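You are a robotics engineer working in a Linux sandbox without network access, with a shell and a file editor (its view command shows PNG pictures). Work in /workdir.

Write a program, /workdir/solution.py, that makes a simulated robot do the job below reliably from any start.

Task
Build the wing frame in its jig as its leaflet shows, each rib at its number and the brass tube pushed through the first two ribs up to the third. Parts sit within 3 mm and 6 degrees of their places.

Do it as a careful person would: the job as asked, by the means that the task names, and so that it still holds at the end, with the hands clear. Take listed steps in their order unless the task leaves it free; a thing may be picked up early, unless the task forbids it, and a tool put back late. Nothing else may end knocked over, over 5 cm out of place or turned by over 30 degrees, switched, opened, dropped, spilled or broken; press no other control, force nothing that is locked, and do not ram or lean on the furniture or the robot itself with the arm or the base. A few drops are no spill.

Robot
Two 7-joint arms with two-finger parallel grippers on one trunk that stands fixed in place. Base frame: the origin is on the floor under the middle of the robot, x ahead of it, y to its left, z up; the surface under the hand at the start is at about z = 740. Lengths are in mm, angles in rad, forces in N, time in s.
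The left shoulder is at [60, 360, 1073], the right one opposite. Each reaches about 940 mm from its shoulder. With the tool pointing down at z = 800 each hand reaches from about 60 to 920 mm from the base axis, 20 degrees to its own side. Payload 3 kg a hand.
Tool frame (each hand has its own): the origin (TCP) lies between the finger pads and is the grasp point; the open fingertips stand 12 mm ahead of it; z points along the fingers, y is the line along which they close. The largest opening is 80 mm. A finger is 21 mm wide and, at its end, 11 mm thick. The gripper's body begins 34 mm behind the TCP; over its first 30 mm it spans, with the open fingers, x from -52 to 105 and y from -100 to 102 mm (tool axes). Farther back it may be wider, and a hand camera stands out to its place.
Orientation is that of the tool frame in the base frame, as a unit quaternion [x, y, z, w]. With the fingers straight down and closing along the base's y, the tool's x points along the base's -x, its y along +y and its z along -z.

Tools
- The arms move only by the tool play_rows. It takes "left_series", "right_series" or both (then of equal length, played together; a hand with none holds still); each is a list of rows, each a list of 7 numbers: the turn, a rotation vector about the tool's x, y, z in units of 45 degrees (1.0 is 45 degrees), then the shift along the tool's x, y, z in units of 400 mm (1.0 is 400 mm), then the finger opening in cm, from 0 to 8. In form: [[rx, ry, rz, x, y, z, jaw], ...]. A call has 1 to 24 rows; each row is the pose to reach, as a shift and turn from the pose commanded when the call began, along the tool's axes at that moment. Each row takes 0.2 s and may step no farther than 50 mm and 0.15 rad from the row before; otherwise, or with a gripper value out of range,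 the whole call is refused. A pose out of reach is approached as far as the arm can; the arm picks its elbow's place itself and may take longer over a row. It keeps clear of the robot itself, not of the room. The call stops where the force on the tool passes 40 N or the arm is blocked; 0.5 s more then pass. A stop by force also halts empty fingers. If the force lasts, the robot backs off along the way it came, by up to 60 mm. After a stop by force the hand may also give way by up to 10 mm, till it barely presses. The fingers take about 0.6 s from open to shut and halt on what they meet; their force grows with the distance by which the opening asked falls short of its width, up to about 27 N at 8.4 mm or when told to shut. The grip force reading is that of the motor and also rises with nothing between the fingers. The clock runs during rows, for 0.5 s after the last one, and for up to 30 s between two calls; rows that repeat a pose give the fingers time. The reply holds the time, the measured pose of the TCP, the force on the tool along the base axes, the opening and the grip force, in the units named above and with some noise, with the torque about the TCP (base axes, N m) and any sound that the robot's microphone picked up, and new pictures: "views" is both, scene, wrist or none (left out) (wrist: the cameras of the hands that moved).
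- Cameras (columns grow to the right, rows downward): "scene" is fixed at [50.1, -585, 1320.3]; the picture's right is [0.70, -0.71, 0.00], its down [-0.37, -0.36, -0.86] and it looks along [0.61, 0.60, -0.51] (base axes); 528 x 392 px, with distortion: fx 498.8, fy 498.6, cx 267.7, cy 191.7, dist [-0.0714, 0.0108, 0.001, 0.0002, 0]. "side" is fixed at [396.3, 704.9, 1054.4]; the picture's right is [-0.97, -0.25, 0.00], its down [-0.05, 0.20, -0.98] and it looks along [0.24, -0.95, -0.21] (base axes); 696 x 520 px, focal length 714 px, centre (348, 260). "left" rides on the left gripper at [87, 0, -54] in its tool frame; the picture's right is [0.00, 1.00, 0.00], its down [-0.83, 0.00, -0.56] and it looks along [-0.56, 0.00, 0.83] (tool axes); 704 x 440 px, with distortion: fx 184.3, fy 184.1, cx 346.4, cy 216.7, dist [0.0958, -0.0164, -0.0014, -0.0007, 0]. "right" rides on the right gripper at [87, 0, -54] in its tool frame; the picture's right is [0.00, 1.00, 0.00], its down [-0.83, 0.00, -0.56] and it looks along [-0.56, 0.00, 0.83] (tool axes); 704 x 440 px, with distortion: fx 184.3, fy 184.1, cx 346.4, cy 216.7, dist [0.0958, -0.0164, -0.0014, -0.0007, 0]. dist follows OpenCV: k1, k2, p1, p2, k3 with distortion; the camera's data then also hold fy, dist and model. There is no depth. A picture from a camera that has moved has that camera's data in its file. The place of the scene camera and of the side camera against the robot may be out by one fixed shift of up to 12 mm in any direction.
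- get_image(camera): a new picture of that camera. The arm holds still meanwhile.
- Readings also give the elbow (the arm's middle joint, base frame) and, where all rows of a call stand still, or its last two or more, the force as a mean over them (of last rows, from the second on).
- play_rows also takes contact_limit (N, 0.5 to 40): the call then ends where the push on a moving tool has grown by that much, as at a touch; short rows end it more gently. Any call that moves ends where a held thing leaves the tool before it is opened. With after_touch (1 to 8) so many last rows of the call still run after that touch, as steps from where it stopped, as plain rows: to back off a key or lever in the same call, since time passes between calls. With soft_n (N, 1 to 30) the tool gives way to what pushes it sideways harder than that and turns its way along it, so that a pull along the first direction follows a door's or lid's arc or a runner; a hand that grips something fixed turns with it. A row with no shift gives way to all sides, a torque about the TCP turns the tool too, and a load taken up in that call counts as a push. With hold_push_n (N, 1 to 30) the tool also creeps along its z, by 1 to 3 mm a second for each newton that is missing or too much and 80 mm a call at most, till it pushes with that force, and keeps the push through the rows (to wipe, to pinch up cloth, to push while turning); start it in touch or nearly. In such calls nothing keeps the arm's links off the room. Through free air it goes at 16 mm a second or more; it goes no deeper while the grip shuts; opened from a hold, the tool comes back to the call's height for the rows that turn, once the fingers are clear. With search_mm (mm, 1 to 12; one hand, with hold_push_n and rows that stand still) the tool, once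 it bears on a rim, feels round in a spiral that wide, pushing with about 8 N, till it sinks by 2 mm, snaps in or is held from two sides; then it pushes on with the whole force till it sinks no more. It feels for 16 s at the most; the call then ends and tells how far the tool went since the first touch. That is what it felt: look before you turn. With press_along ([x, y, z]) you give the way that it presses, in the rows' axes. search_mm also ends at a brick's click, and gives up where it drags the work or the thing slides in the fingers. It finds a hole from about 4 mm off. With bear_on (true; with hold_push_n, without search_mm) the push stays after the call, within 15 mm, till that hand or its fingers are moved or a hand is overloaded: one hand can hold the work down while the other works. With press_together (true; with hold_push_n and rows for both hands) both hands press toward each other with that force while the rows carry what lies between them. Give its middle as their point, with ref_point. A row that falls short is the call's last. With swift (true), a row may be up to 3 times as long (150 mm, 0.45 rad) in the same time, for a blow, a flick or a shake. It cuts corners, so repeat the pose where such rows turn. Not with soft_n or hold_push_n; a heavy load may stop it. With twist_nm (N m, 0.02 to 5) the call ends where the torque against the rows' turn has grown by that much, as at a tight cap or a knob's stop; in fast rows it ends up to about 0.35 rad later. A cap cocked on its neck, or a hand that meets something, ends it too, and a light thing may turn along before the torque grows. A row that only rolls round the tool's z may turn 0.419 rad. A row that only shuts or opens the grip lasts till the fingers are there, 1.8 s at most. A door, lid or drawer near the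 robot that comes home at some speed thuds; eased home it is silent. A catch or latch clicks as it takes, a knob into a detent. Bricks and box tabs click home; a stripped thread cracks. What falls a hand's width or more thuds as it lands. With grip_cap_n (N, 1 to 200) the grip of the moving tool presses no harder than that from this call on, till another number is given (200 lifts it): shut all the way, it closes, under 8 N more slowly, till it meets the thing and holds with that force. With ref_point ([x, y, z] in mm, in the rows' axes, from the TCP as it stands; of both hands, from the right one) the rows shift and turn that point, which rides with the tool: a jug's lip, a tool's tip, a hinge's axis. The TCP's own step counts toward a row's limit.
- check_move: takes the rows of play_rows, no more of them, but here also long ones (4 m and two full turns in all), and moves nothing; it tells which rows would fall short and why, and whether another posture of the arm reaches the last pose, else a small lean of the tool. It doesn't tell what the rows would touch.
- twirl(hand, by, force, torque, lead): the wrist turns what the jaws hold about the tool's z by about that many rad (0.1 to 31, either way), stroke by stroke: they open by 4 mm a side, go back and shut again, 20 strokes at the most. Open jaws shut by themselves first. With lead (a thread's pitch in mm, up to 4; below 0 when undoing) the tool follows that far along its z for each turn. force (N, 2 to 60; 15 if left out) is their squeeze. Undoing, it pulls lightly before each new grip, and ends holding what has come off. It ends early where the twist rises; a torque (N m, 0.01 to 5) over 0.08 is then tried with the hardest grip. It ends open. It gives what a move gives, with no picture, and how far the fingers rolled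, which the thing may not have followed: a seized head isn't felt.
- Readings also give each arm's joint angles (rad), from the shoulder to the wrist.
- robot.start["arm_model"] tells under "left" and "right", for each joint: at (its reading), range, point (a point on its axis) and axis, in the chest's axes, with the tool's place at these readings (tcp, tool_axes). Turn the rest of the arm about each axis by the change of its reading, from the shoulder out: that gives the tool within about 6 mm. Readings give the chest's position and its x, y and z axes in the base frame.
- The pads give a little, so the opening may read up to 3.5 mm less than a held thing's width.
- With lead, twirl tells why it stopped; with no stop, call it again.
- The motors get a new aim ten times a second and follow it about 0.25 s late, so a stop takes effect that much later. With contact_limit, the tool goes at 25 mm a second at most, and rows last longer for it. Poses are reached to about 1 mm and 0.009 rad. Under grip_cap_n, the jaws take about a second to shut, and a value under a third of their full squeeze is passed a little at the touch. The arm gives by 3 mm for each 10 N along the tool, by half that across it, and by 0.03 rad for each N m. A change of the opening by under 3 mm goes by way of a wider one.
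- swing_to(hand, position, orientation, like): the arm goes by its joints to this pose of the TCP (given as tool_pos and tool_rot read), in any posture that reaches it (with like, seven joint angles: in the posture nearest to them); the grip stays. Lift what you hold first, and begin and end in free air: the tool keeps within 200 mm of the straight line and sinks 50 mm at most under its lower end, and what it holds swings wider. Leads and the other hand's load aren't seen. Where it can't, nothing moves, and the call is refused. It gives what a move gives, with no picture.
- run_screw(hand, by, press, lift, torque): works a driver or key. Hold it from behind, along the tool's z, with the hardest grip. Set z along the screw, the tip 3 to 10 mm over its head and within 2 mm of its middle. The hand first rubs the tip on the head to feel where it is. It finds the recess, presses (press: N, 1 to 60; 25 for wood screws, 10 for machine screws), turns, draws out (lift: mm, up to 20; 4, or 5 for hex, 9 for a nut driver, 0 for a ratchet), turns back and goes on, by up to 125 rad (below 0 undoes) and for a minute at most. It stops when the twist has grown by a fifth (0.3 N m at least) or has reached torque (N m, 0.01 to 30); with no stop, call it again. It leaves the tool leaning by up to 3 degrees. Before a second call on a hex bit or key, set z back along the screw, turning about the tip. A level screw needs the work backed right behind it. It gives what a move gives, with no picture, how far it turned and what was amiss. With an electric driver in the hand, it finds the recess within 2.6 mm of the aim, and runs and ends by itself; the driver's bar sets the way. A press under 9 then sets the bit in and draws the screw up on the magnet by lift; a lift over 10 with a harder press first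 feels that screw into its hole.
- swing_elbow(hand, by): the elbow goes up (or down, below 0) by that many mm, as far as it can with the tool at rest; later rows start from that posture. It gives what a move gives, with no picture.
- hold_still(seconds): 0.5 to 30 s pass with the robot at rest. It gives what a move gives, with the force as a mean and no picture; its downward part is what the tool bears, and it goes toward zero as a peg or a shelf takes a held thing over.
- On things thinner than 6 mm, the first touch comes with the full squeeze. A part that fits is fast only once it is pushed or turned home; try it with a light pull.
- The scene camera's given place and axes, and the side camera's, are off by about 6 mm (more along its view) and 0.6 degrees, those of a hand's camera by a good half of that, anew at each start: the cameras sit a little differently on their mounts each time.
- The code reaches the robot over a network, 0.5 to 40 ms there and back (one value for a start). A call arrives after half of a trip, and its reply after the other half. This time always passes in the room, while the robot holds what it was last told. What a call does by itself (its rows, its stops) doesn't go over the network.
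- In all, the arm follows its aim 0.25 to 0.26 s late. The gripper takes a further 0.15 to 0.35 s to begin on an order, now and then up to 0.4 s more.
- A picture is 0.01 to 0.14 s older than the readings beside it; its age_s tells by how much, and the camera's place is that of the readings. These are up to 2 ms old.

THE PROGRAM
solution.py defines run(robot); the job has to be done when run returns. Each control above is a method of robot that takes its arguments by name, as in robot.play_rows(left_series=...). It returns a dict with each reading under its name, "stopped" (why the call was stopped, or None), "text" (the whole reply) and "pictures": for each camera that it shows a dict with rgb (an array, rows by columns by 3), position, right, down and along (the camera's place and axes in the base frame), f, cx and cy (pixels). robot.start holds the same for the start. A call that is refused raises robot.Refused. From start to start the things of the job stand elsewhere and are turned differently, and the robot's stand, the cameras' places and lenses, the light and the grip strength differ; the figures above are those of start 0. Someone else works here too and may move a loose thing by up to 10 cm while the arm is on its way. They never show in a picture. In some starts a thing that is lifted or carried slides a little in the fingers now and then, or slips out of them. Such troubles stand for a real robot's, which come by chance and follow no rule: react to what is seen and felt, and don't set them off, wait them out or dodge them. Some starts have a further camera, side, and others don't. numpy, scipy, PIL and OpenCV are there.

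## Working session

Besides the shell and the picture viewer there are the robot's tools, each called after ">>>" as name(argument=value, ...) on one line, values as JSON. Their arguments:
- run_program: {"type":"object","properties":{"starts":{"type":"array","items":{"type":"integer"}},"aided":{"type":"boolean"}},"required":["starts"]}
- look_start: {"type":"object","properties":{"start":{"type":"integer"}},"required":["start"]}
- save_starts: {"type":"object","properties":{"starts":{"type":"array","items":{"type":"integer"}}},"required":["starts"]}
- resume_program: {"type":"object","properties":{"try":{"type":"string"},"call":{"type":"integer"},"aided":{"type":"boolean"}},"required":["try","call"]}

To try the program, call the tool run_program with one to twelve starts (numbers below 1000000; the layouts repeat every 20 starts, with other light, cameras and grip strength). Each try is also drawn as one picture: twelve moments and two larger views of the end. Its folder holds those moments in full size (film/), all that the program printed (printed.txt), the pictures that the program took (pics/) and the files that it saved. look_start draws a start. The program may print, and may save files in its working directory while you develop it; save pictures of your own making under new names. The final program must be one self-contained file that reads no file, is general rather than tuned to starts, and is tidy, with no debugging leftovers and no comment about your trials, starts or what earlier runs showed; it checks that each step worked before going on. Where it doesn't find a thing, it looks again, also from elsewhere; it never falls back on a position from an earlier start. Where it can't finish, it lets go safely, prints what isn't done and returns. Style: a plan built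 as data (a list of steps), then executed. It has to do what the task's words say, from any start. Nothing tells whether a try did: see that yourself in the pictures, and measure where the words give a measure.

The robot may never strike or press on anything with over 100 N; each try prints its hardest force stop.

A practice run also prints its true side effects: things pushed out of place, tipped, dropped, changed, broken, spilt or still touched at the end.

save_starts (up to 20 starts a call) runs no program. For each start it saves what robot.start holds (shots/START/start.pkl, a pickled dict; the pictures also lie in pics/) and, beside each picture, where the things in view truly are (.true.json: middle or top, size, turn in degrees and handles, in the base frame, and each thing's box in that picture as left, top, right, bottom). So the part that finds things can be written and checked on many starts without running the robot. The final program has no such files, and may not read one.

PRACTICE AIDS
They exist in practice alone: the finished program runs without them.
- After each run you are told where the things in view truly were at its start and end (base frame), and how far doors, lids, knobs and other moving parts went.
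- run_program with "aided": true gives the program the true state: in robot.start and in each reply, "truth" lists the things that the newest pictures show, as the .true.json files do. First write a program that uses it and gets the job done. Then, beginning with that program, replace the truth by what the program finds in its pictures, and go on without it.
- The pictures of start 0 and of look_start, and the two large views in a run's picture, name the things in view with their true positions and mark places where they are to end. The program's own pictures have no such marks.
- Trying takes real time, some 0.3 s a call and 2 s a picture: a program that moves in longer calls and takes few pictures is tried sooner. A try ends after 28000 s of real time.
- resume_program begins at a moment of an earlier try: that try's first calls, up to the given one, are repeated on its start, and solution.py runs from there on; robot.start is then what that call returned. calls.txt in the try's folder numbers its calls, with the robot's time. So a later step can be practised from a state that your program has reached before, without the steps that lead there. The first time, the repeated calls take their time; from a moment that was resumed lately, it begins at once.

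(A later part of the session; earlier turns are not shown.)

```bash
cd /workdir; cat src/c_vision*
```

```text
# ---------------------------------------------------------------- vision

class View:
    """One picture of a hand's camera."""

    def __init__(self, hand, picture):
        self.hand, self.tool = hand, hand.tool
        self.rgb = np.asarray(picture["rgb"], np.float32)
        self.focal = np.array([picture["f"], picture.get("fy", picture["f"])])
        self.centre = np.array([picture["cx"], picture["cy"]])
        self.dist = picture.get("dist", np.zeros(5))
        self.given = pose(picture["position"])
        self.given[:3, :3] = np.transpose([picture["right"], picture["down"], picture["along"]])
        self.clear = np.zeros(self.rgb.shape[:2], np.uint8)
        self.clear[6:-66, 6:-6] = 1
        for piece in fingers_as_seen(hand.gap):
            blank_out(self.clear, self.project(apply(self.tool, piece)), 1 if hand.gap < 40 else 12)

    @property
    def frame(self):
        return self.given @ self.hand.mount_error

    def project(self, points):
        """The pixels of base-frame points; those out of the lens's range land far outside."""
        local = apply(inverse(self.frame), points)
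        x, y = np.moveaxis(local[..., :2] / np.maximum(local[..., 2:], 1e-3), -1, 0)
        k1, k2, p1, p2, k3 = self.dist
        x, y = np.clip(x, -5, 5), np.clip(y, -5, 5)
        r2 = np.minimum(x * x + y * y, 4.5)
        gain = 1 + r2 * (k1 + r2 * (k2 + r2 * k3))
        bent = (x * gain + 2 * p1 * x * y + p2 * (r2 + 2 * x * x), y * gain + p1 * (r2 + 2 * y * y) + 2 * p2 * x * y)
        return np.stack(bent, -1) * self.focal + self.centre

    def usable(self, pixels):
        """Whether the pixels lie in the picture, clear of the gripper."""
        return sample(self.clear, pixels, order=0) > 0

    def masked(self, border, outlines):
        """This view with all blanked out that lies beyond the border or within the outlines, given as base-frame points."""
        view, inside = copy.copy(self), np.zeros_like(self.clear)
        rim = np.linspace(border, np.roll(border, -1, 0), 20, axis=1).reshape(-1, 3)
        cv2.fillPoly(inside, [np.int32(self.project(rim))], 1)
        view.clear = self.clear * cv2.erode(inside, np.ones((9, 9)))
        for points in outlines:
            blank_out(view.clear, self.project(points), 3)
        return view

    def classes(self):
        """How much each pixel looks like wood, dark plastic, paper and the mat; the gripper's body gives the white."""
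        white = np.median(self.rgb[-40:-5, 200:-200], axis=(0, 1))
        rgb = cv2.GaussianBlur(self.rgb, (0, 0), 0.6) / white
        red, green, blue = np.moveaxis(rgb, -1, 0)
        level = rgb.mean(2)
        wood = ramp((red - blue) / (0.4 * level + 0.6), 0.09, 0.22) * ramp(red - green, -0.08, -0.02)
        mat = ramp((green - red) / (level + 0.05), 0.1, 0.22)
        plain, light = np.clip(1 - wood - mat, 0, 1), ramp(level, 0.45, 0.65)
        return np.dstack([wood, plain * (1 - light), plain * light, mat]).astype(np.float32)


def blank_out(image, pixels, border):
    outline = cv2.convexHull(np.int32(pixels.round()))
    cv2.fillConvexPoly(image, outline, 0)
    cv2.polylines(image, [outline], True, 0, border)


def ramp(values, low, high):
    return np.clip((values - low) / (high - low), 0, 1)


def sample(image, pixels, order=1):
    return map_coordinates(image, [pixels[..., 1], pixels[..., 0]], order=order)


def overhead(views, mix, points):
    """The mix of classes that the views show on a level grid of points, the steep and near views counting most."""
    total, weights = 0.0, 1e-12
    for view in views:
        pixels = view.project(points).astype(np.float32)
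        sight = view.frame[:3, 3] - points
        weight = sight[..., 2] ** 4 / np.sum(sight ** 2, -1) ** 3
        weight *= cv2.remap(view.clear, pixels, None, cv2.INTER_NEAREST)
        total += weight * cv2.remap(view.classes[..., :len(mix)] @ np.float32(mix), pixels, None, cv2.INTER_LINEAR)
        weights += weight
    return total / weights


def level_grid(xs, ys, z):
    return np.stack(np.broadcast_arrays(xs[None], ys[:, None], z), -1)


def outside(points, region):
    """How far each point lies outside the outline of the region's points, as seen from above."""
    lines = ConvexHull(region[:, :2]).equations
    return (points[..., :2] @ lines[:, :2].T + lines[:, 2]).max(-1)


def find_mat(views):
    """The corners of the green mat that covers the bench, as far as it is near."""
    grid = level_grid(np.arange(350, 1000, 4), np.arange(-600, 600, 4), TABLE)
    green = cv2.morphologyEx(np.uint8(overhead(views, (0, 0, 0, 1), grid) > 0.5), cv2.MORPH_OPEN, np.ones((4, 4)))
    patches = cv2.connectedComponents(green)[1]
    points = grid[patches == 1 + np.argmax(np.bincount(patches.ravel())[1:])]
    return points[ConvexHull(points[:, :2]).vertices]


def stencil(corners, cell):
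    """Points and weights that add up to 1 on a footprint and 0 around it; the ends count as much as the middle."""
    low, high = corners[:, :2].min(0), corners[:, :2].max(0)
    axes = [np.arange(a - 5 * cell, b + 5 * cell, cell / 2) for a, b in zip(low, high)]
    points = np.stack(np.meshgrid(*axes), -1).reshape(-1, 2)
    out = outside(points, corners)
    long = np.argmax(high - low)
    along = points[:, long] - (low + high)[long] / 2
    beyond = np.abs(along) - (high - low)[long] / 2
    abreast = (points[:, 1 - long] > low[1 - long]) & (points[:, 1 - long] < high[1 - long])
    inside, ring = out < 0, (out > 1.5 * cell) & (out < 4.5 * cell)
    weights = (inside / inside.sum() - (ring & (beyond < 0)) / np.sum(ring & (beyond < 0))) / 3
    for end in (along < 0, along > 0):
        within, past = inside & end & (beyond > -4 * cell), ring & end & abreast & (beyond > 0)
        weights += (within / within.sum() - past / past.sum()) / 3
    return points[weights != 0], weights[weights != 0]


def search(views, corners, mix, centre, span, yaws, cell=1.5, taken=()):
    """The best place (score, pose) for a footprint within the span of the centre, whose z is the height to look at.

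    The outlines in taken belong to other things and are blanked out.
    """
    points, weights = stencil(corners, cell)
    radius = int(np.linalg.norm(points, axis=1).max() / cell) + 2
    counts = np.ceil(np.broadcast_to(span, 2) / cell).astype(int)
    xs, ys = (middle + cell * np.arange(-count - radius, count + radius + 1) for middle, count in zip(centre, counts))
    grid = level_grid(xs, ys, centre[2])
    seen = overhead(views, mix, grid).astype(np.float32)
    for other in taken:
        blank_out(seen, (other[:, :2] - (xs[0], ys[0])) / cell, 2)
    best = (-np.inf, None)
    for yaw in yaws:
        cells = np.int32((points @ pose(z=yaw)[:2, :2].T / cell).round()) + radius
        kernel = np.zeros((2 * radius + 1,) * 2, np.float32)
        np.add.at(kernel, (cells[:, 1], cells[:, 0]), weights)
        _, score, _, (column, row) = cv2.minMaxLoc(cv2.matchTemplate(seen, kernel, cv2.TM_CCORR))
        if score > best[0]:
            best = (score, pose(grid[row + radius, column + radius], z=yaw))
    return best


def outline_samples(view, thing, others):
    """The thing's edges that stand out against the background: points and directions across them, in its frame."""
    shape, eye = thing.shape, apply(inverse(thing.pose), view.frame[:3, 3])
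    sight = shape.points - eye
    facing = np.einsum("ijk,ik->ij", shape.normals, unit(sight))
    rim = (facing[:, 0] * facing[:, 1] < 0) & view.usable(view.project(apply(thing.pose, shape.points)))
    points, sight = shape.points[rim], sight[rim]
    across = unit(np.cross(shape.tangents[rim], sight))
    across *= np.sign(np.einsum("ik,ijk->i", across, shape.normals[rim]))[:, None]
    depth = np.linalg.norm(sight, axis=1)
    pixel = across * depth[:, None] / (1.2 * view.focal[0])
    free = np.isfinite(shape.hit(eye, unit(sight - 1.2 * pixel)))
    for steps in (0.3, 2.5):
        free &= np.isinf(shape.hit(eye, unit(sight + steps * pixel)))
    free &= shape.hit(eye, unit(sight - 0.05 * pixel)) > depth - 1.5
    points, across, tangents, pixel, depth = (a[free] for a in (points, across, shape.tangents[rim], pixel, depth))
    free = np.ones(len(points), bool)
    for other in others:
        into = inverse(other.pose) @ thing.pose
        for steps in (-2, 2.5):
            met = other.bulk.hit(apply(into, eye), unit(points + steps * pixel - eye) @ into[:3, :3].T)
            free &= np.isinf(met) if other.colour == thing.colour and steps > 0 else met > depth - 1.5
    return points[free], across[free], tangents[free]


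def printed_samples(view, thing, others):
    """The points of the thing's printed lines that nothing covers."""
    points, tangents = thing.lines[:, 0], thing.lines[:, 1]
    across = np.cross(tangents, (0, 0, 1))
    free = view.usable(view.project(apply(thing.pose, points)))
    for other in (thing, *others):
        into = inverse(other.pose) @ thing.pose
        eye = apply(inverse(other.pose), view.frame[:3, 3])
        for side in (-2.5, 2.5):
            sight = apply(into, points[free] + side * across[free]) - eye
            free[free] = other.bulk.hit(eye, unit(sight)) > np.linalg.norm(sight, axis=1) - 1
    return points[free], across[free], tangents[free]


def find_edges(view, thing, samples, reach, printed):
    """Looks across each sample for the picture's edge or line, as far as reach pixels.

    Gives the points that were in sight, the pixels found, the directions across them, and which were found.
    """
    points, across, tangents = samples
    pixels, ahead, aside = (view.project(apply(thing.pose, points + 0.1 * step)) for step in (0, tangents, across))
    normals = unit(ahead - pixels) @ [[0, 1], [-1, 0]]
    normals *= np.sign(np.sum((aside - pixels) * normals, 1))[:, None]
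    seen = view.usable(pixels + 2.5 * normals) & view.usable(pixels - 2.5 * normals)
    points, pixels, normals = points[seen], pixels[seen], normals[seen]
    offsets = np.arange(-reach - 5, reach + 5.1, 0.25)
    profiles = sample(view.rgb @ np.float32(thing.colour), pixels[:, None] + normals[:, None] * offsets[:, None])
    if printed:
        strength, least = -gaussian_filter1d(profiles, 6, order=2) * 36, 1.5
    else:
        strength, least = -gaussian_filter1d(profiles, 3.5, order=1) * 4, 3.5
    peaks = np.zeros_like(strength)
    inner = strength[:, 1:-1]
    peaks[:, 1:-1] = inner * ((inner >= strength[:, :-2]) & (inner > strength[:, 2:]))
    best = np.argmax(peaks * (np.abs(offsets) <= reach) * (1 - 0.5 * np.abs(offsets) / reach), 1).clip(1, len(offsets) - 2)
    before, peak, after = (strength[np.arange(len(best)), best + k] for k in (-1, 0, 1))
    offset = offsets[best] + 0.125 * (before - after) / np.minimum(before - 2 * peak + after, -1e-6)
    return points, pixels + normals * offset[:, None], normals, (peak > least) & (np.abs(offset) <= reach)


def fit(views, thing, spread, others=(), reaches=(6, 3, 2), calibrate=False):
    """Moves the thing's pose till its edges lie on the pictures'; gives the share of them that then do.

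    spread: how far the pose may be off, in mm along and degrees about the thing's axes. With calibrate,
    the views are of one hand and the error of its camera's mount is found as well.
    """
    start, swell = thing.pose, 0.0
    firmness = 1 / np.r_[spread[:3], np.radians(spread[3:]), 0.15, np.r_[5, 5, 5, 0.01, 0.01, 0.01][:6 * calibrate]]
    share = 0.0
    for reach in reaches:
        found = [(view, False, *find_edges(view, thing, outline_samples(view, thing, others), reach, False))
                 for view in views]
        if thing.lines is not None:
            found += [(view, True, *find_edges(view, thing, printed_samples(view, thing, others), reach, True))
                      for view in views]
        for _ in range(4):
            slopes, misses, hits = [], [], []
            for view, printed, points, pixels, normals, good in found:
                placed = apply(thing.pose, points)
                now = view.project(placed)
                slope = np.stack([np.sum((view.project(placed + step) - now) * normals, 1) for step in 0.01 * np.eye(3)], 1) / 0.01
                own, lens = slope @ thing.pose[:3, :3], slope @ view.frame[:3, :3]
                columns = [own, np.cross(points, own), np.full((len(points), 1), 1.0 - printed)]
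                if calibrate:
                    columns += [-lens, -np.cross(apply(inverse(view.frame), placed), lens)]
                slopes.append(np.hstack(columns))
                misses.append(np.sum((pixels - now) * normals, 1) - swell * (not printed))
                hits.append(good)
            slopes, misses, hits = map(np.concatenate, (slopes, misses, hits))
            weights = hits / (1 + (misses / (reach / 4)) ** 2)
            off = np.r_[untwist(inverse(start) @ thing.pose), swell, untwist(views[0].hand.mount_error)[:6 * calibrate]]
            step = np.linalg.solve(slopes.T * weights @ slopes + np.diag(firmness ** 2),
                                   slopes.T @ (weights * misses) - firmness ** 2 * off)
            thing.pose = thing.pose @ twist(step[:6])
            swell += step[6]
            if calibrate:
                views[0].hand.mount_error = views[0].hand.mount_error @ twist(step[7:])
        share = np.sum(hits & (np.abs(misses) < 1.0)) / (len(misses) + 5)
    return share
```

```bash
cd /workdir; cat src/d_hand* src/e_bench*
```

```text
# ---------------------------------------------------------------- the hands

DOWN = pose(y=180)
CAMERA = np.array([87.0, 0.0, -54.0])
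WIDE = 80.0
UP = np.array([0.0, 0.0, 1.0])
# Where a part is passed from one hand to the other.
EXCHANGE = np.array([520.0, 0.0, 960.0])


def tool_pose(place, yaw=0.0, lean=0.0, roll=0.0):
    """Fingers down. At yaw 0 the camera is on the robot's side; lean points the fingers away from it."""
    return pose(place, z=yaw, y=-lean, x=roll) @ DOWN


def camera_pose(place, yaw=0.0, lean=0.0, roll=0.0):
    """The tool's pose that puts its camera at the place."""
    return tool_pose(place, yaw, lean, roll) @ pose(-CAMERA)


class Hand:
    """One arm with its gripper and camera."""

    def __init__(self, robot, side):
        self.robot, self.side = robot, side
        self.sign = 1 if side == "left" else -1
        self.shoulder = np.array([60.0, 360.0 * self.sign, 1073.0])
        self.rest = tool_pose((600, 560 * self.sign, 1000))
        self.offer = tool_pose(EXCHANGE, -35 * self.sign, 0, -45 * self.sign)
        self.mount_error = np.eye(4)
        # What it holds, that part's pose in the tool's frame, and its pose where it was picked up.
        self.load = self.hold = self.origin = None
        self.read(robot.start)
        self.aim, self.jaw, self.first_joints = self.tool, WIDE, self.joints

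    def read(self, reply):
        self.tool = pose(reply[f"{self.side}_tool_pos"])
        self.tool[:3, :3] = Rotation.from_quat(reply[f"{self.side}_tool_rot"]).as_matrix()
        self.gap, self.joints = reply[f"{self.side}_finger_gap"], list(reply[f"{self.side}_joint angles"])
        self.force = np.array(reply.get(f"{self.side}_mean force", reply[f"{self.side}_ft_force"]), float)
        if self.load:
            self.load.pose = self.tool @ self.hold

    def look(self):
        return View(self, self.robot.get_image(camera=self.side)["pictures"][self.side])

    def bearing(self, place):
        """The direction from the shoulder to the place."""
        return np.degrees(np.arctan2(*(place - self.shoulder)[1::-1]))

    def yaw(self, tool):
        """The tool's yaw, counted within the wrist's travel, and how far that is from the travel's middle."""
        axes = tool @ DOWN
        yaw = np.degrees(np.arctan2(axes[1, 0] - axes[0, 1], axes[0, 0] + axes[1, 1]))
        middle = self.bearing(tool[:3, 3]) - 45 * self.sign
        off = (yaw - middle + 180) % 360 - 180
        return middle + off, abs(off)

    def spare_reach(self, tool):
        """How many mm the arm has to spare at this pose; below 0 it is out of reach."""
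        out = apply(tool, (0, 0, -207)) - self.shoulder
        along = out @ tool[:3, 2]
        stretch = np.hypot(np.linalg.norm(out - along * tool[:3, 2]) - 88, along)
        return min(713 - stretch, stretch - 260, 4 * (148 - self.yaw(tool)[1]))

    def path(self, start, end, step=40.0, ease=True):
        """Poses for rows from start to end, turning the way that the wrist allows."""
        yaws = self.yaw(start)[0], self.yaw(end)[0]
        tilts = [pose(z=-yaw) @ moved(tool, -tool[:3, 3]) for yaw, tool in zip(yaws, (start, end))]
        turn = np.radians(abs(yaws[1] - yaws[0])) + np.linalg.norm(untwist(inverse(tilts[0]) @ tilts[1])[3:])
        shift = end[:3, 3] - start[:3, 3]
        rows = max(np.linalg.norm(shift) / step, turn / min(0.13, step / 150))
        count = int(max(1.5 * rows, np.sqrt(20 * rows)) if ease else rows) + 1
        shares = np.arange(1, count + 1) / count
        shares = shares ** 2 * (3 - 2 * shares) if ease else shares
        return [pose(start[:3, 3] + shift * share, z=np.interp(share, (0, 1), yaws)) @ between(*tilts, share)
                for share in shares]

    def rows(self, tools):
        steps = [untwist(inverse(self.aim) @ tool) for tool in tools]
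        return {f"{self.side}_series": [[*map(float, step[3:] / (np.pi / 4)), *map(float, step[:3] / 400), self.jaw / 10]
                                        for step in steps]}

    def can_go(self, *stops):
        """Asks the robot whether the arm would get through these poses."""
        legs = [self.path(start, end, ease=False) for start, end in zip((self.aim, *stops), stops)]
        tools = [tool for leg in legs for tool in leg[::-(len(leg) * len(legs) // 24 + 1)][::-1]]
        reply = self.robot.check_move(**self.rows(tools))
        note("can_go", self.side, reply["text"])
        return f"{self.side} hand would fall short" not in reply

    def play(self, tools, jaw=None, **options):
        """Runs through the poses, one to a row; tells whether a touch stopped it."""
        self.jaw = self.jaw if jaw is None else float(np.clip(jaw, 0, WIDE))
        for first in range(0, len(tools), 24):
            batch = tools[first:first + 24]
            reply = self.robot.play_rows(**self.rows(batch), **options)
            self.read(reply)
            stopped, miss = reply["stopped"], untwist(inverse(batch[-1]) @ self.tool)
            if stopped and "left the tool" in stopped and self.load:
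                self.load.forget()
                self.load.tumbled, self.load = True, None
            elif stopped and "contact_limit" in options:
                start, way = self.aim[:3, 3], (batch[-1] - self.aim)[:3, 3]
                self.aim = between(self.aim, batch[-1], (self.tool[:3, 3] - start) @ way / max(way @ way, 1e-6))
                return True
            if stopped or "hold_push_n" not in options and max(np.linalg.norm(miss[:3]) / 12, np.linalg.norm(miss[3:]) / 0.08) > 1:
                self.aim = self.tool
                note("SHORT", batch[-1], self.tool, self.spare_reach(batch[-1]), reply["text"].split("\n")[0], reply[f"{self.side}_joint angles"])
                raise Setback(f"the {self.side} hand {stopped}") if stopped else OutOfReach(f"the {self.side} hand fell short")
            self.aim = batch[-1]
        return False

    def go(self, *stops, jaw=None, step=40.0):
        tools = [self.aim]
        for stop in stops:
            if not np.allclose(stop, tools[-1], atol=1e-3):
                tools += self.path(tools[-1], stop, step)
        self.play(tools[1:] + tools[-1:], jaw)
        # Rows count from the robot's own aim, which the readings show only roughly.
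        self.aim = between(self.aim, self.tool, 0.3)

    def unwind(self):
        """Swings the arm back to its first posture if its shoulder has wound round, which would shorten its reach."""
        if abs(self.joints[0] - self.first_joints[0]) > 1.8:
            note("UNWIND", self.joints)
            with contextlib.suppress(self.robot.Refused):
                self.read(self.robot.swing_to(hand=self.side, position=self.aim[:3, 3].tolist(), like=self.first_joints,
                                              orientation=Rotation.from_matrix(self.aim[:3, :3]).as_quat().tolist()))
                self.aim = self.tool
            note("UNWOUND", self.joints, self.tool)

    def settle_on(self, goal, tolerance=0.35):
        """Corrects the pose until the readings show it at the goal."""
        self.go(goal, step=12.0)
        for _ in range(6):
            miss = untwist(inverse(goal) @ self.tool)
            if np.hypot(*miss[:2]) < tolerance and abs(miss[2]) < 2 * tolerance and np.abs(miss[3:]).max() < tolerance / 100:
                break
            self.aim = between(self.aim, self.tool, 0.5)
            self.play([goal])

    def feel(self, goal, limit=2.0, step=0.8):
        """Moves slowly toward the goal; tells whether it touched something on the way."""
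        return self.play(self.path(self.aim, goal, step, ease=False), contact_limit=limit)

    def bear(self, tools, way, force, **options):
        """Runs through the poses while creeping along the way to keep up that force."""
        self.play(tools, hold_push_n=force, press_along=[*map(float, way @ self.aim[:3, :3])], **options)
        self.aim = self.tool

    def press(self, way, force, far):
        """Creeps along the way, giving to the sides, till that force holds it up; tells whether it did so soon enough."""
        start = self.tool
        while (self.tool - start)[:3, 3] @ way < far:
            before = self.tool
            self.bear([self.aim] * 4, way, force, soft_n=1)
            note("press", (self.tool - start)[:3, 3], self.force)
            if np.linalg.norm((self.tool - before)[:3, 3]) < 0.25:
                return True
        return False

    def drag(self, shift, force=3.0):
        """Moves level by the shift while bearing down with the force; ends early where the fingers sink."""
        start = self.tool
        for stop in self.path(start, moved(start, shift), 9.0, ease=False):
            sunk = (self.tool - start)[2, 3]
            note("drag", (self.tool - start)[:3, 3], self.force)
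            if sunk < -2.5:
                break
            self.bear(self.path(self.aim, moved(stop, sunk * UP), 1.5, ease=False), -UP, force)

    def set_jaw(self, opening, **options):
        self.play([self.aim] * 3, opening, **options)
        if self.gap < self.jaw - 1:
            note("SLOW JAW", self.gap, self.jaw)
            self.play([self.aim] * 3)


# ---------------------------------------------------------------- the bench

RACK_PLACES = {"trailing edge": 48, "leading edge": 21, "lower spar": -2, "upper spar": -25}
JIG_VIEWS = (((-20, 0, 165), 0, -20), ((-120, 0, 95), 0, 20), ((-70, -50, 120), 40, 0),
             ((-20, -100, 110), 80, 10), ((-20, 100, 110), -80, 10))


def overlooks(place):
    """Poses from which a hand's camera sees the place, the nearest first."""
    return [camera_pose(place + (-back, aside, up), yaw, lean)
            for back, up, lean in ((30, 170, -15), (90, 150, 0), (150, 150, 10))
            for aside, yaw in ((70, -20), (-70, 20), (0, 0))]


class Bench:
    """The two hands, and what is known of the things before them."""

    def __init__(self, robot):
        self.things = kit()
        self.jig, self.holder, self.rack, self.leaflet = (
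            self.things[name] for name in ("jig", "rib holder", "stick holder", "leaflet"))
        self.hands = [Hand(robot, "right"), Hand(robot, "left")]
        self.built = []
        self.tried = []
        self.mat = None
        self.calibrated = False
        self.shifts = itertools.cycle((0, 35, -25, 70))

    def known(self, *but):
        return [thing for thing in self.things.values() if thing.pose is not None and thing not in but]

    def other(self, hand):
        return self.hands[hand is self.hands[0]]

    def home(self, part):
        return self.jig.pose @ part.home

    def has_tried(self, tool):
        """Whether fingers have set to work at about this pose before."""
        steps = [untwist(inverse(tool) @ earlier) for earlier in self.tried]
        return any(np.linalg.norm(step[:3]) < 5 and np.linalg.norm(step[3:]) < 0.05 for step in steps)

    # ---- room to move

    def fits(self, shape, place, margin, *but):
        """Whether the shape, put there, keeps this far from the table and the things."""
        if apply(place, shape.corners)[:, 2].min() < TABLE + min(margin, 0.8):
            return False
        return all(distance(shape, place, thing.bulk, thing.pose, margin) >= margin for thing in self.known(*but))

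    def is_free(self, hand, tool, opening, margin=6.0):
        """Whether the hand, with what it holds, can stand at this pose in free air."""
        gripper, other = gripper_shape(round(opening)), self.other(hand)
        return (hand.spare_reach(tool) > -3 and self.fits(gripper, tool, margin, hand.load)
                and (not other.load or distance(gripper, tool, gripper_shape(round(other.gap)), other.tool, 8) >= 8)
                and (not hand.load or self.fits(hand.load.shape, tool @ hand.hold, margin, hand.load)))

    def park(self, hand):
        if np.abs(hand.aim - hand.rest).max() > 20:
            self.travel(hand, hand.rest, alone=False)
            note("parked", hand.joints)
            hand.unwind()

    def travel(self, hand, goal, jaw=None, alone=True):
        """Takes the hand to the goal by a clear way; to be alone, it waits for the other one, if empty, to make room."""
        if alone and not self.other(hand).load:
            self.park(self.other(hand))
        opening = hand.gap if jaw is None else max(jaw, hand.gap)
        near = np.linalg.norm((goal - hand.aim)[:3, 3]) < 150
        for height, back in ((0, 0), (835, 0), (890, 0), (950, 0), (950, 70), (1000, 150))[1 - near:]:
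            ups = [moved(tool, (0, 0, max(0, height - tool[2, 3]))) for tool in (hand.aim, goal)]
            over = [moved(tool, (-back, 0, 0)) for tool in ups]
            if all(self.is_free(hand, tool, opening, 4.0) for tool in hand.path(*over, 20, ease=False)):
                if height:
                    hand.go(ups[0], over[0])
                return hand.go(over[1], ups[1], goal, jaw=jaw)
        raise Setback(f"no clear way for the {hand.side} hand")

    # ---- looking

    def look_from(self, hand, tools, enough=99):
        """Pictures from those of the poses that the hand can take."""
        views = []
        for tool in tools:
            if len(views) < enough and not hand.load and hand.spare_reach(tool) > 0 and self.is_free(hand, tool, WIDE):
                with contextlib.suppress(OutOfReach):
                    self.travel(hand, tool, WIDE)
                views.append(hand.look())
        return views

    def place(self, thing, where):
        """Sets a thing's pose; the parts that are built move with the jig."""
        thing.pose = where
        for part in self.built if thing is self.jig else ():
            part.pose = self.home(part)

    def fit(self, views, thing, spread=LYING, reaches=(6, 3, 2), calibrate=False):
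        """Refines a thing's pose; gives the share of its edges that the pictures confirm."""
        note("fit?", thing.name, thing.pose)
        share = fit(views, thing, spread, self.known(thing), reaches, calibrate) if views else 0.0
        self.place(thing, thing.pose)
        note("fit", thing.name, len(views), share, thing.pose)
        return share

    def spot(self, views, thing, places, span, turns, level=0.0, mix=(1, 0, 0), cell=1.5):
        """Searches round each of the places for the thing's footprint, and moves the thing to the best."""
        taken = [apply(other.pose, other.shape.corners) for other in self.known(thing)
                 if other.kind != "fixture" and thing.kind != "fixture"]
        found = []
        for place in places:
            lying = moved(place, -place[:3, 3])
            score, best = search(views, apply(pose(z=-heading(place)) @ lying, thing.bulk.corners), mix,
                                 place[:3, 3] + (0, 0, level), span, heading(place) + np.asarray(turns), cell, taken)
            found.append((score, moved(best, (0, 0, -level)) @ pose(z=-heading(place)) @ lying))
        score, best = max(found, key=lambda item: item[0])
        self.place(thing, best)
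        note("spot", thing.name, score, thing.pose)
        return score

    def best_fit(self, views, thing, starts, spread=LYING, reaches=(8, 4, 2), favoured=None, leeway=2000):
        """Fits the thing from each of the poses and keeps the best.

        A fit that is turned from the favoured pose counts for less; by leeway degrees it would count for nothing.
        """
        results = []
        for start in starts:
            self.place(thing, start)
            share = self.fit(views, thing, spread, reaches)
            results.append((share - (0 if favoured is None else angle_between(favoured, thing.pose) / leeway), share, thing.pose))
        _, share, best = max(results, key=lambda item: item[0])
        self.place(thing, best)
        return share

    def fit_loose(self, views, part, starts):
        """Fits a loose part. The tube may lie aslant, unless it is down on the table."""
        share = self.best_fit(views, part, starts, part.slack, (6, 3, 2))
        if part.kind == "tube" and part.pose[2, 3] < TABLE + 6.5:
            share = self.best_fit(views, part, [pose((*part.pose[:2, 3], TABLE + 4), z=heading(part.pose))], LYING, (4, 2))
        return share

    def survey(self):
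        """Looks over the whole bench, each time from other places, and finds every thing anew."""
        shift = next(self.shifts)
        views = []
        for hand in self.hands:
            views += self.look_from(hand, [camera_pose((680 - shift, y * hand.sign + shift, 1000), -90 * hand.sign, -22)
                                           for y in (285, 165, 45)])
        for thing in self.things.values():
            thing.forget()
        if not self.calibrated:
            self.find_fixtures(views, 0.0)
            self.calibrate(views)
        self.find_fixtures(views, 0.4)
        self.mat = np.maximum(find_mat(views), (0, self.jig.pose[1, 3] - 240, 0))
        loose = [part for part in self.things.values() if part.kind != "fixture" and part not in self.built]
        self.find_ribs(views, [part for part in loose if part.kind == "rib"])
        for part in loose:
            self.find_part(views, part)
        for fixture in (self.rack, self.holder):
            self.fit(views, fixture, STANDING)
        for part in loose:
            if part.pose is None:
                self.hunt(views, part)

    def find_fixtures(self, views, least_share):
        score = self.spot(views, self.jig, [pose((650, -50, TABLE + BOARD))], (200, 300), range(-90, 90, 2), 0, (0, 0.5, 1), 3)
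        if self.best_fit(views, self.jig, self.jig.both_ways(), STANDING, (10, 6, 3)) < least_share or score < 0.25:
            raise Setback("the jig was not found")
        behind = pose(apply(self.jig.pose, (180, 0, -BOARD)))
        self.spot(views, self.rack, [behind], 120, range(-30, 31, 2), 4, (0.5, 1, 0), 2)
        self.fit(views, self.rack, STANDING)
        self.spot(views, self.holder, [pose((620, 150, TABLE))], (170, 230), range(-90, 90, 2), 5, (0.5, 1, 0), 2)
        self.fit(views, self.holder, STANDING)
        foot = box((0, 12), (-210, 210), (0, 1))
        self.leaflet.pose = search(views, foot, (0.3, 0, 1), apply(self.rack.pose, (80, 90, 0)), (100, 130), range(-15, 16), 2)[1]
        self.fit(views, self.leaflet, STANDING, (12, 8, 4, 2))

    def calibrate(self, overview):
        """Finds how each hand's camera sits on its mount, from pictures of the jig."""
        for hand in self.hands[::-1]:
            middle = self.jig.pose @ pose((0, 20 + 80 * hand.sign, 0))
            overview = overview + self.look_from(hand, [middle @ camera_pose(*view) for view in JIG_VIEWS])
        for hand, spread in zip(self.hands, (STANDING, (0.003,) * 6)):
            views = [view for view in overview if view.hand is hand]
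            if self.fit(views, self.jig, spread, (10, 6, 3, 2), calibrate=True) < 0.7:
                raise Setback("the pictures of the jig do not agree")
            note("mount", hand.side, hand.mount_error)
        self.calibrated = True

    def find_ribs(self, views, ribs):
        """Tells by their lengths which rib stands in which slot of the holder."""
        if not ribs:
            return
        views = views + self.look_from(self.hands[1], [
            self.holder.pose @ camera_pose((x, 10, 170), 0, -15) for x in (-70, 0, 60)])
        self.fit(views, self.holder, STANDING)
        choices = []
        for turn in (0, 180):
            slots = [self.holder.pose @ pose(z=turn) @ pose((x, -15.5, 12), z=90) for x in SLOTS]
            scores = np.array([[search(views, rib.shape.corners, (1, 0, 0), slot[:3, 3] + (0, 0, 4), 3, [heading(slot)])[0]
                                for slot in slots] for rib in ribs])
            pairs = linear_sum_assignment(scores, maximize=True)
            note("ribs", turn, pairs[1], scores[pairs])
            choices.append((scores[pairs].sum(), [slots[k] for k in pairs[1]]))
        for rib, slot in zip(ribs, max(choices, key=lambda choice: choice[0])[1]):
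            rib.pose = slot

    def find_part(self, views, part):
        """Looks for a part where it is kept and where it was last; its pose stays unknown if it is at neither."""
        if part.tumbled:
            part.pose = None
            return
        if part.kind == "strip":
            place = self.rack.pose @ pose((RACK_PLACES[part.name], 0, 18), z=90)
            self.spot(views, part, [place], (8, 15), np.arange(-3, 3.1, 0.5), 3)
        elif part.kind == "rib":
            self.spot(views, part, [part.pose], 3, [0], 4)
        elif part.kind == "block":
            self.spot(views, part, [pose((700, 50, z)) for z in (TABLE, TABLE + BOARD)], (220, 330), range(0, 360, 4), 4)
        else:
            places = [self.rack.pose @ pose((-48, 0, z), z=90) for z in (4, 13, 22)]
            self.spot(views, part, places, (70, 120), range(-90, 90, 3))
        starts = part.both_ways() if part.kind == "block" else [part.pose]
        if part.last_pose is not None:
            starts.append(part.last_pose)
        share = self.fit_loose(views, part, starts)
        note("found", part.name, share, part.pose)
        if share < 0.6:
            part.pose = None

    def look_round(self, place):
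        """Close pictures of a place from several sides."""
        hand = max(self.hands, key=lambda hand: hand.spare_reach(camera_pose(place)))
        ring = [camera_pose((place[0] + x, place[1] + y, 905), yaw, lean) for x, y, yaw, lean in (
            (-80, 0, 0, -5), (-15, -80, 30, -15), (0, 0, 0, -20), (-15, 80, -30, -15), (70, 0, -90 * hand.sign, -20))]
        return self.look_from(hand, ring + overlooks(place), 5)

    def sightings(self, views, part, centre, span, dismissed):
        """The poses, one for each way up and each height, in which the part best matches wood that nothing explains."""
        outlines = [apply(thing.pose, thing.shape.points) for thing in self.known(part, self.jig, self.holder, self.rack)]
        outlines += [apply(self.jig.pose, rim.points) for rim in jig_rims()] + dismissed
        views = [view.masked(self.mat, outlines) for view in views]
        found = []
        for roll, level in itertools.product((0,) if part.kind == "tube" else (0, 90, 180, 270), range(4, 60, 12)):
            lying = pose(x=roll) @ pose(-part.shape.middle)
            score, place = search(views, apply(lying, part.shape.corners), (1, 0, 0), (*centre[:2], TABLE + level), span,
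                                  range(0, 360, 2 if part.kind == "strip" else 4), 2.0)
            found.append((score, place @ lying))
        found.sort(key=lambda item: -item[0])
        note("sightings", [item[0] for item in found[:4]], found[0][1])
        return [place for _, place in found]

    def hunt(self, views, part):
        """Looks for a part that has strayed. It may lie any way up, on the mat or across other things."""
        centre = self.jig.middle if part.last_pose is None else apply(part.last_pose, part.shape.middle)
        part.tumbled, dismissed = True, []
        views = views + self.look_round(centre)
        for span in (120, 300, 300):
            rough = self.sightings(views, part, centre, span, dismissed)[0]
            middle = apply(rough, part.shape.middle)
            near = self.look_round(middle) if np.hypot(*(middle - centre)[:2]) > 30 else []
            starts = [] if part.last_pose is None else [part.last_pose]
            for part.pose in self.sightings(near + views, part, middle, 40, dismissed)[:8]:
                starts += part.both_ways()
            dump(self, part, views, near, rough)
            share = self.best_fit(near + views, part, starts, part.slack, (10, 6, 3, 2), part.last_pose)
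            note("hunted", part.name, share, part.middle, part.pose)
            if share > 0.6:
                return
            part.pose = None
            dismissed.append(apply(rough, part.shape.points))
```

```bash
cd /workdir; cat src/f_grip*
```

```text
# ---------------------------------------------------------------- choosing grips

@dataclass(frozen=True)
class Handling:
    """How a kind of part is gripped. spots: (along, height) in its frame, the best first."""
    spots: tuple
    rolls: tuple
    lean_cost: float
    force: float


HANDLING = {
    "block": Handling(((-3, 15), (-3, 18), (-17, 18), (10, 15), (-24, 18)), (0, 5, -5), 0.3, 12),
    "strip": Handling(((-56.3, 9.5), (-12.3, 9.5), (-98, 9.5), (75.7, 9.5)), (0, 3, -3, 6, -6, 9, -9, 12, -12), 0.3, 20),
    "rib": Handling(((19.5, 19.5),), (0, 8, -8, 16, -16, 24, -24), 0.3, 20),
    "tube": Handling(((18, 2), (16.5, 2), (24, 2), (18, 9), (24, 9), (30, 9), (8, 9), (0, 9)), (0, 5, -5), 1.0, 20),
}
LEANS = (0, 8, -8, 16, -16, 24, -24)
# The room that is wished for between each finger and the part on the way down, the least first.
PLAYS = (0.7, 1.2, 1.6, 2.5, 4.0, 6.0)
# How much wider than the part the fingers open to let go of it, and to take it from the other hand.
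RELEASE, RECEIVE = 4.0, 20.0


@dataclass
class Grip:
    """hold: the part's pose in the tool's frame.

    Not every grip can take the part to its place: it may have to be set down at a rest for a better one or,
    from a makeshift grip, be passed to the other hand.
    """
    hand: Hand
    hold: np.ndarray
    width: float
    cost: float = 0.0
    rest: np.ndarray = None
    makeshift: bool = False
    tool: np.ndarray = None
    opening: float = 0.0


@dataclass
class Push:
    """Fingers that go to start and move a part by the shift: from behind it, or by bearing on its top."""
    hand: Hand
    start: np.ndarray
    shift: np.ndarray
    opening: float
    on_top: bool


@dataclass
class Route:
    """How a part is taken: by the grip from the source pose, after a push by the shift if need be, then down the rungs."""
    cost: float
    source: np.ndarray
    grip: Grip
    shift: np.ndarray = None
    push: Push = None
    rungs: list = ()


def width_of(part):
    return part.shape.high[1] - part.shape.low[1]


def serves(bench, part, hand, tool, stations):
    """Whether the hand, standing like the tool in the part's frame, can bring the part to all the stations."""
    releasing = gripper_shape(round(width_of(part) + RELEASE))
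    return (all(hand.spare_reach(station @ tool) > 3 for station in stations)
            and all(bench.fits(releasing, station @ tool, 0.8, part) for station in stations))


def grips_for(bench, part, goals):
    """The ways to hold the part that serve one of the goals: (cost, stations, rest), the best first."""
    handling, grips = HANDLING[part.kind], []
    for hand, (rank, (along, height)), flip, lean in itertools.product(
            bench.hands, enumerate(handling.spots), (0, 180), LEANS):
        tool = tool_pose((along, 0, height), flip, lean)
        for cost, stations, rest in goals:
            if serves(bench, part, hand, tool, stations):
                cost += 2.5 * rank + flip / 45 + handling.lean_cost * abs(lean)
                grips.append(Grip(hand, inverse(tool), width_of(part), cost, rest))
                break
    return grips


def spots_along(part, count, inset):
    return np.linspace(part.shape.low[0] + inset, part.shape.high[0] - inset, count)


def clasps(bench, part, tool, cost):
    """Makeshift grips by either hand standing about like the tool in the part's frame; none if it would slip off."""
    points = apply(inverse(tool), part.shape.points)
    abreast = points[np.abs(points[:, 0]) < 9]
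    within = abreast[abreast[:, 2] < 11.3, 1]
    if len(within) < 4 or np.ptp(within) < 0.85 * np.ptp(abreast[:, 1]):
        return []
    hold, width = moved(inverse(tool), (0, -(within.min() + within.max()) / 2, 0)), np.ptp(within)
    if distance(gripper_shape(round(width + RECEIVE)), np.eye(4), part.shape, hold, 3) < 3:
        return []
    return [Grip(hand, hold, width, cost, makeshift=True) for hand in bench.hands]


def makeshift_grips(bench, part):
    """Grips from above on a part that lies any way up."""
    grips = []
    for turn in (turn for turn in range(0, 360, 90) if (part.pose @ pose(x=turn))[2, 2] > 0.6):
        points = apply(pose(x=-turn), part.shape.points)
        for along, depth, lean, flip in itertools.product(
                spots_along(part, 11, 12), (12, 8, 6, 4.6, 3.8, 3, 2.3), (0, 15, -15, 30, -30), (0, 180)):
            top = points[np.abs(points[:, 0] - along) < 9, 2].max()
            grips += clasps(bench, part, pose(x=turn) @ on_tip((along, 0, top - depth), flip, lean),
                            0.1 * abs(along) + 30 / depth + abs(lean) * (0.2 + 1 / depth))
    return grips


def meeting(first, second, margin=10):
    """How two hands can have their grips on a part at once: the turn of their wrists and its pose, or None."""
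    ends = [grip.hand.offer @ grip.hold for grip in (first, second)]
    if first.hand is second.hand or angle_between(*ends) > 120:
        return None
    place = between(*ends, 0.5)
    tools = [place @ inverse(grip.hold) for grip in (first, second)]
    shapes = [gripper_shape(round(grip.width + RECEIVE)) for grip in (first, second)]
    if min(tool[0, 2] for tool in tools) < -0.75 or distance(shapes[0], tools[0], shapes[1], tools[1], margin) < margin:
        return None
    return angle_between(*ends) / 2, moved(place, EXCHANGE - (tools[0] + tools[1])[:3, 3] / 2)


def ladder(bench, part, goals):
    """Three rungs of grips: the goals, those from which one handover leads to a goal, and those that need two."""
    spares, rungs = [], [goals]
    for along, lean, flip in itertools.product(spots_along(part, 7, 6), range(0, 360, 45), (0, 180)):
        spares += clasps(bench, part, tool_pose((along, 0, part.shape.middle[2]), flip, lean), 0.1 * abs(along))
    for _ in range(2):
        rungs.append([spare for spare in spares if any(meeting(spare, grip) for grip in rungs[-1])])
    return rungs


def handovers(giver, rungs):
    """Ways to pass the held part on down the ladder, the shortest first: the next grip and the part's pose."""
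    for rung in rungs:
        options = [(grip, *met) for grip in rung if (met := meeting(Grip(giver, giver.hold, giver.gap), grip))]
        for grip, _, place in sorted(options, key=lambda option: option[0].cost + 0.3 * option[1])[:8]:
            yield grip, place


def free_spot(bench, hand):
    """A pose in which the held part can be left on the mat, upright if the hand can hold it so."""
    part, lying = hand.load, np.eye(4) if hand.hold[2, 2] < -0.8 else DOWN @ hand.hold
    lowest = min(apply(lying, part.shape.corners)[:, 2].min(),
                 apply(lying @ inverse(hand.hold), gripper_shape(round(hand.gap)).corners)[:, 2].min())
    for margin, x, y, yaw in itertools.product((25, 10, 3), range(400, 800, 15), range(-300, 450, 25), (0, 90, -90)):
        spot = pose((x, y, TABLE + 1 - lowest), z=yaw) @ lying
        if (outside(apply(spot, part.shape.corners), bench.mat).max() < -8
                and bench.is_free(hand, spot @ inverse(hand.hold), hand.gap + RELEASE, margin)):
            return moved(spot, -UP)
    raise Setback(f"there is no room to put the {part.name} down")


def best_grip(bench, part, source, grips, surcharge=lambda grip: 0):
    """The best of the grips for which there is room when the part lies at the source, or None."""
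    half, options = part.shape.high[2] / 2, []
    for grip, roll in itertools.product(grips, HANDLING[part.kind].rolls):
        tool = source @ pose((0, 0, half), x=roll) @ moved(inverse(grip.hold), (0, 0, -half))
        spare = grip.hand.spare_reach(tool)
        if spare > 3:
            options.append(replace(grip, tool=tool, cost=grip.cost + 0.8 * abs(roll) + 0.3 * max(0, 25 - spare),
                                   opening=grip.width + 2 * half * np.sin(np.radians(abs(roll)))))
    best, least = None, np.inf
    for grip in sorted(options, key=lambda option: option.cost):
        if least < grip.cost + 20 / PLAYS[-1]:
            break
        plays = list(itertools.takewhile(lambda play: bench.fits(
            gripper_shape(round(grip.opening + 2 * play)), grip.tool, min(0.7 * play, 3.0), part), PLAYS))
        cost = grip.cost + 20 / plays[-1] if plays else np.inf
        if cost < least and (cost := cost + surcharge(grip)) < least:
            best, least = replace(grip, opening=grip.opening + 2 * plays[-1], cost=cost), cost
    return best


def has_room(bench, part, push, margin):
    stops = [moved(push.start, push.shift * share) for share in np.linspace(0, 1, 6)]
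    return (min(push.hand.spare_reach(stops[0]), push.hand.spare_reach(stops[-1])) > 3 * margin
            and all(bench.fits(gripper_shape(round(push.opening)), stop, margin, part) for stop in stops))


def on_tip(place, yaw, lean):
    """The tool's pose that has the lowest edge of its fingertips at the place."""
    return tool_pose(place, yaw, lean) @ pose((-10.9 * np.sign(lean), 0, -12))


def rakes(bench, strip, shift, leans):
    """Ways to pull a strip sideways with the open fingers behind it."""
    side, half = np.sign(shift @ strip.pose[:3, 1]), width_of(strip) / 2
    for lean, facing, hand, along, level in itertools.product(leans, (1, -1), bench.hands, (-25, 25, 0), (-1, 3, 5, 7)):
        def tool_at(back):
            return on_tip((along, -side * back, level), -90 * side * facing, lean * facing)
        if level < strip.shape.high[2] - 2 and hand.spare_reach(strip.pose @ tool_at(half + 4)) > 3:
            touch = next(back for back in np.arange(half + 8, -half, -0.5)
                         if distance(gripper_shape(round(WIDE)), tool_at(back - 0.5), strip.shape, np.eye(4), 1) <= 0)
            if touch > 0.7 * half:
                yield Push(hand, strip.pose @ tool_at(touch + 2), shift + 2 * unit(shift), WIDE, False)


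def drags(bench, part, shift):
    """Ways to slide a part with the fingertips on its top. Narrow strips would roll over."""
    def top_at(x, y):
        above = apply(part.pose, (x, y, 0)) + 100 * UP
        return above - UP * part.shape.hit(apply(inverse(part.pose), above), -UP[None] @ part.pose[:3, :3])[0]

    across, along = (heading(part.pose) + np.array(turns) for turns in ((90, -90), (0, 180)))
    if part.kind == "block":
        for lean, hand in itertools.product((0, 10, -10, 20, -20, 28, -28, 35, -35), bench.hands):
            outward = hand.bearing(part.middle)
            yield from (Push(hand, on_tip(top_at(-8, -2), yaw, lean), shift, 0, True)
                        for yaw in (outward, outward + 180, *across, *along))
    elif part.kind == "strip" and width_of(part) > 10:
        for lean, hand, x, yaw in itertools.product((10, -10, 20, -20, 24, -24), bench.hands, (0, -75, 75), across):
            yield Push(hand, on_tip(top_at(x, 0), yaw, lean), shift, 30, True)
    elif part.kind == "tube":
        for hand, aside, yaw in itertools.product(bench.hands, (0, 2, -2, 4, -4), across):
            yield Push(hand, on_tip(top_at(0, 0), yaw, 0) @ pose((aside, 0, 0)), shift, 0, True)


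def choose_push(bench, part, shift):
    """A way to move the part by the shift that has not been tried yet, or None."""
    ways = drags(bench, part, shift)
    if part.kind == "strip":
        ways = itertools.chain(rakes(bench, part, shift, (1e-3, 8, 16, 20, 25)), ways, rakes(bench, part, shift, (35, 45)))
    fresh = (push for push in ways if not bench.has_tried(push.start))
    return next((push for margin, pushes in zip((2.5, 1.0), itertools.tee(fresh))
                 for push in pushes if has_room(bench, part, push, margin)), None)


def free_shifts(bench, part, way, step, far):
    """The shifts along the way by which the part can slide without meeting anything."""
    def overhang(shift):
        return max(0, outside(apply(part.pose, part.shape.corners) + shift, bench.mat).max())

    def is_clear(shift):
        return bench.fits(part.shape, moved(part.pose, shift + 1.8 * UP), 1, part) and overhang(shift) <= overhang(0)
    return list(itertools.takewhile(is_clear, (way * length for length in np.arange(step, far, step))))


def forward(strip):
    """The level direction across the strip that points toward the robot."""
    return unit(strip.pose[:3, 1] * (1, 1, 0)) * -np.sign(strip.pose[0, 1])


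def shifts_for(bench, part):
    """The shifts by which the part could be pushed to a better place, the shortest first."""
    shifts = []
    if part.kind == "strip":
        shifts = free_shifts(bench, part, forward(part), 4, 60)[1:]
    elif part.kind == "block":
        for angle in range(75, 286, 15):
            shifts += free_shifts(bench, part, pose(z=angle)[:3, 0], 12, 125)
    elif part.kind == "tube" and part.pose[2, 3] < TABLE + 6:
        for end, veer in itertools.product((0, 180), (0, 3, -3, 6, -6)):
            shifts += free_shifts(bench, part, pose(z=heading(part.pose) + end + veer)[:3, 0], 15, 170)
    return sorted(shifts, key=np.linalg.norm)


def rests_for(bench, part):
    """Where the part can be set down for a new grip."""
    rests = []
    if part.kind == "block":
        rests = [bench.jig.pose @ pose((x, y + aside, SEAT + RIB_CRADLE), z=turn)
                 for y in RIB_YS[1:4] for turn, x, aside in ((0, -13, -1.5), (180, -25, 1.5))]
    elif part.kind == "tube":
        rests = [bench.rack.pose @ pose((-48, y, 22), z=turn) for turn in (90, -90) for y in (0, -8, 8)]
    return [rest for rest in rests if bench.fits(part.shape, moved(rest, 1.8 * UP), 0.3, part)]


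def lies_of(part, where):
    """The poses in which the part looks the same as in this one."""
    return [where, where @ pose(z=180)] if part.kind == "tube" else [where]


def can_rise(bench, part, source):
    """Whether no other part hangs over the part when it lies at the source."""
    return all(bench.fits(part.shape, moved(source, up * UP), -0.8, part, bench.holder, bench.rack) for up in (5, 10, 15, 22))


def proper_grips(bench, part, stations):
    """The grips that take the part to the stations, at once or by way of a rest."""
    direct = grips_for(bench, part, [(0, stations, None)])
    goals = []
    for rest in rests_for(bench, part):
        onward = [best_grip(bench, part, lie, direct) for lie in lies_of(part, rest)]
        if any(onward):
            goals.append((6 + min(grip.cost for grip in onward if grip), [rest], rest))
    return direct + grips_for(bench, part, sorted(goals, key=lambda goal: goal[0]))


def awkward_route(bench, part, stations, goals):
    """A way to take a tumbled part by a makeshift grip, which either happens to do or is passed on; or None."""
    def will_do(grip):
        return grip.hold[2, 2] < -0.8 and serves(bench, part, grip.hand, inverse(grip.hold), stations)

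    def surcharge(grip):
        costs = (12 + 8 * count for count, rung in enumerate(rungs) if any(meeting(grip, onward) for onward in rung))
        return 0 if will_do(grip) else next(costs, np.inf)

    rungs = ladder(bench, part, goals)
    grip = best_grip(bench, part, part.pose, makeshift_grips(bench, part), surcharge)
    return grip and Route(grip.cost + 10, part.pose, replace(grip, makeshift=not will_do(grip)), rungs=rungs)


def choose_route(bench, part, stations):
    """The least awkward way to take the part to the stations, or None."""
    grips = proper_grips(bench, part, stations)
    routes = []
    for shift in [np.zeros(3)] + shifts_for(bench, part):
        effort = 9 * shift.any() + 0.08 * np.linalg.norm(shift)
        if routes and min(route.cost for route in routes) < effort + 6:
            break
        for source in lies_of(part, moved(part.pose, shift)):
            if grip := can_rise(bench, part, source) and best_grip(bench, part, source, grips):
                routes.append(Route(grip.cost + effort, source, grip, shift if shift.any() else None))
    if part.tumbled and not any(route.cost < 25 and route.shift is None for route in routes):
        routes += filter(None, [awkward_route(bench, part, stations, grips)])
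    for route in sorted(routes, key=lambda route: route.cost):
        route.push = None if route.shift is None else choose_push(bench, part, route.shift)
        if route.push or route.shift is None:
            note("route", part.name, route.cost, describe(route.grip, route.source), route.push and describe_push(route.push))
            return route
    return None
```

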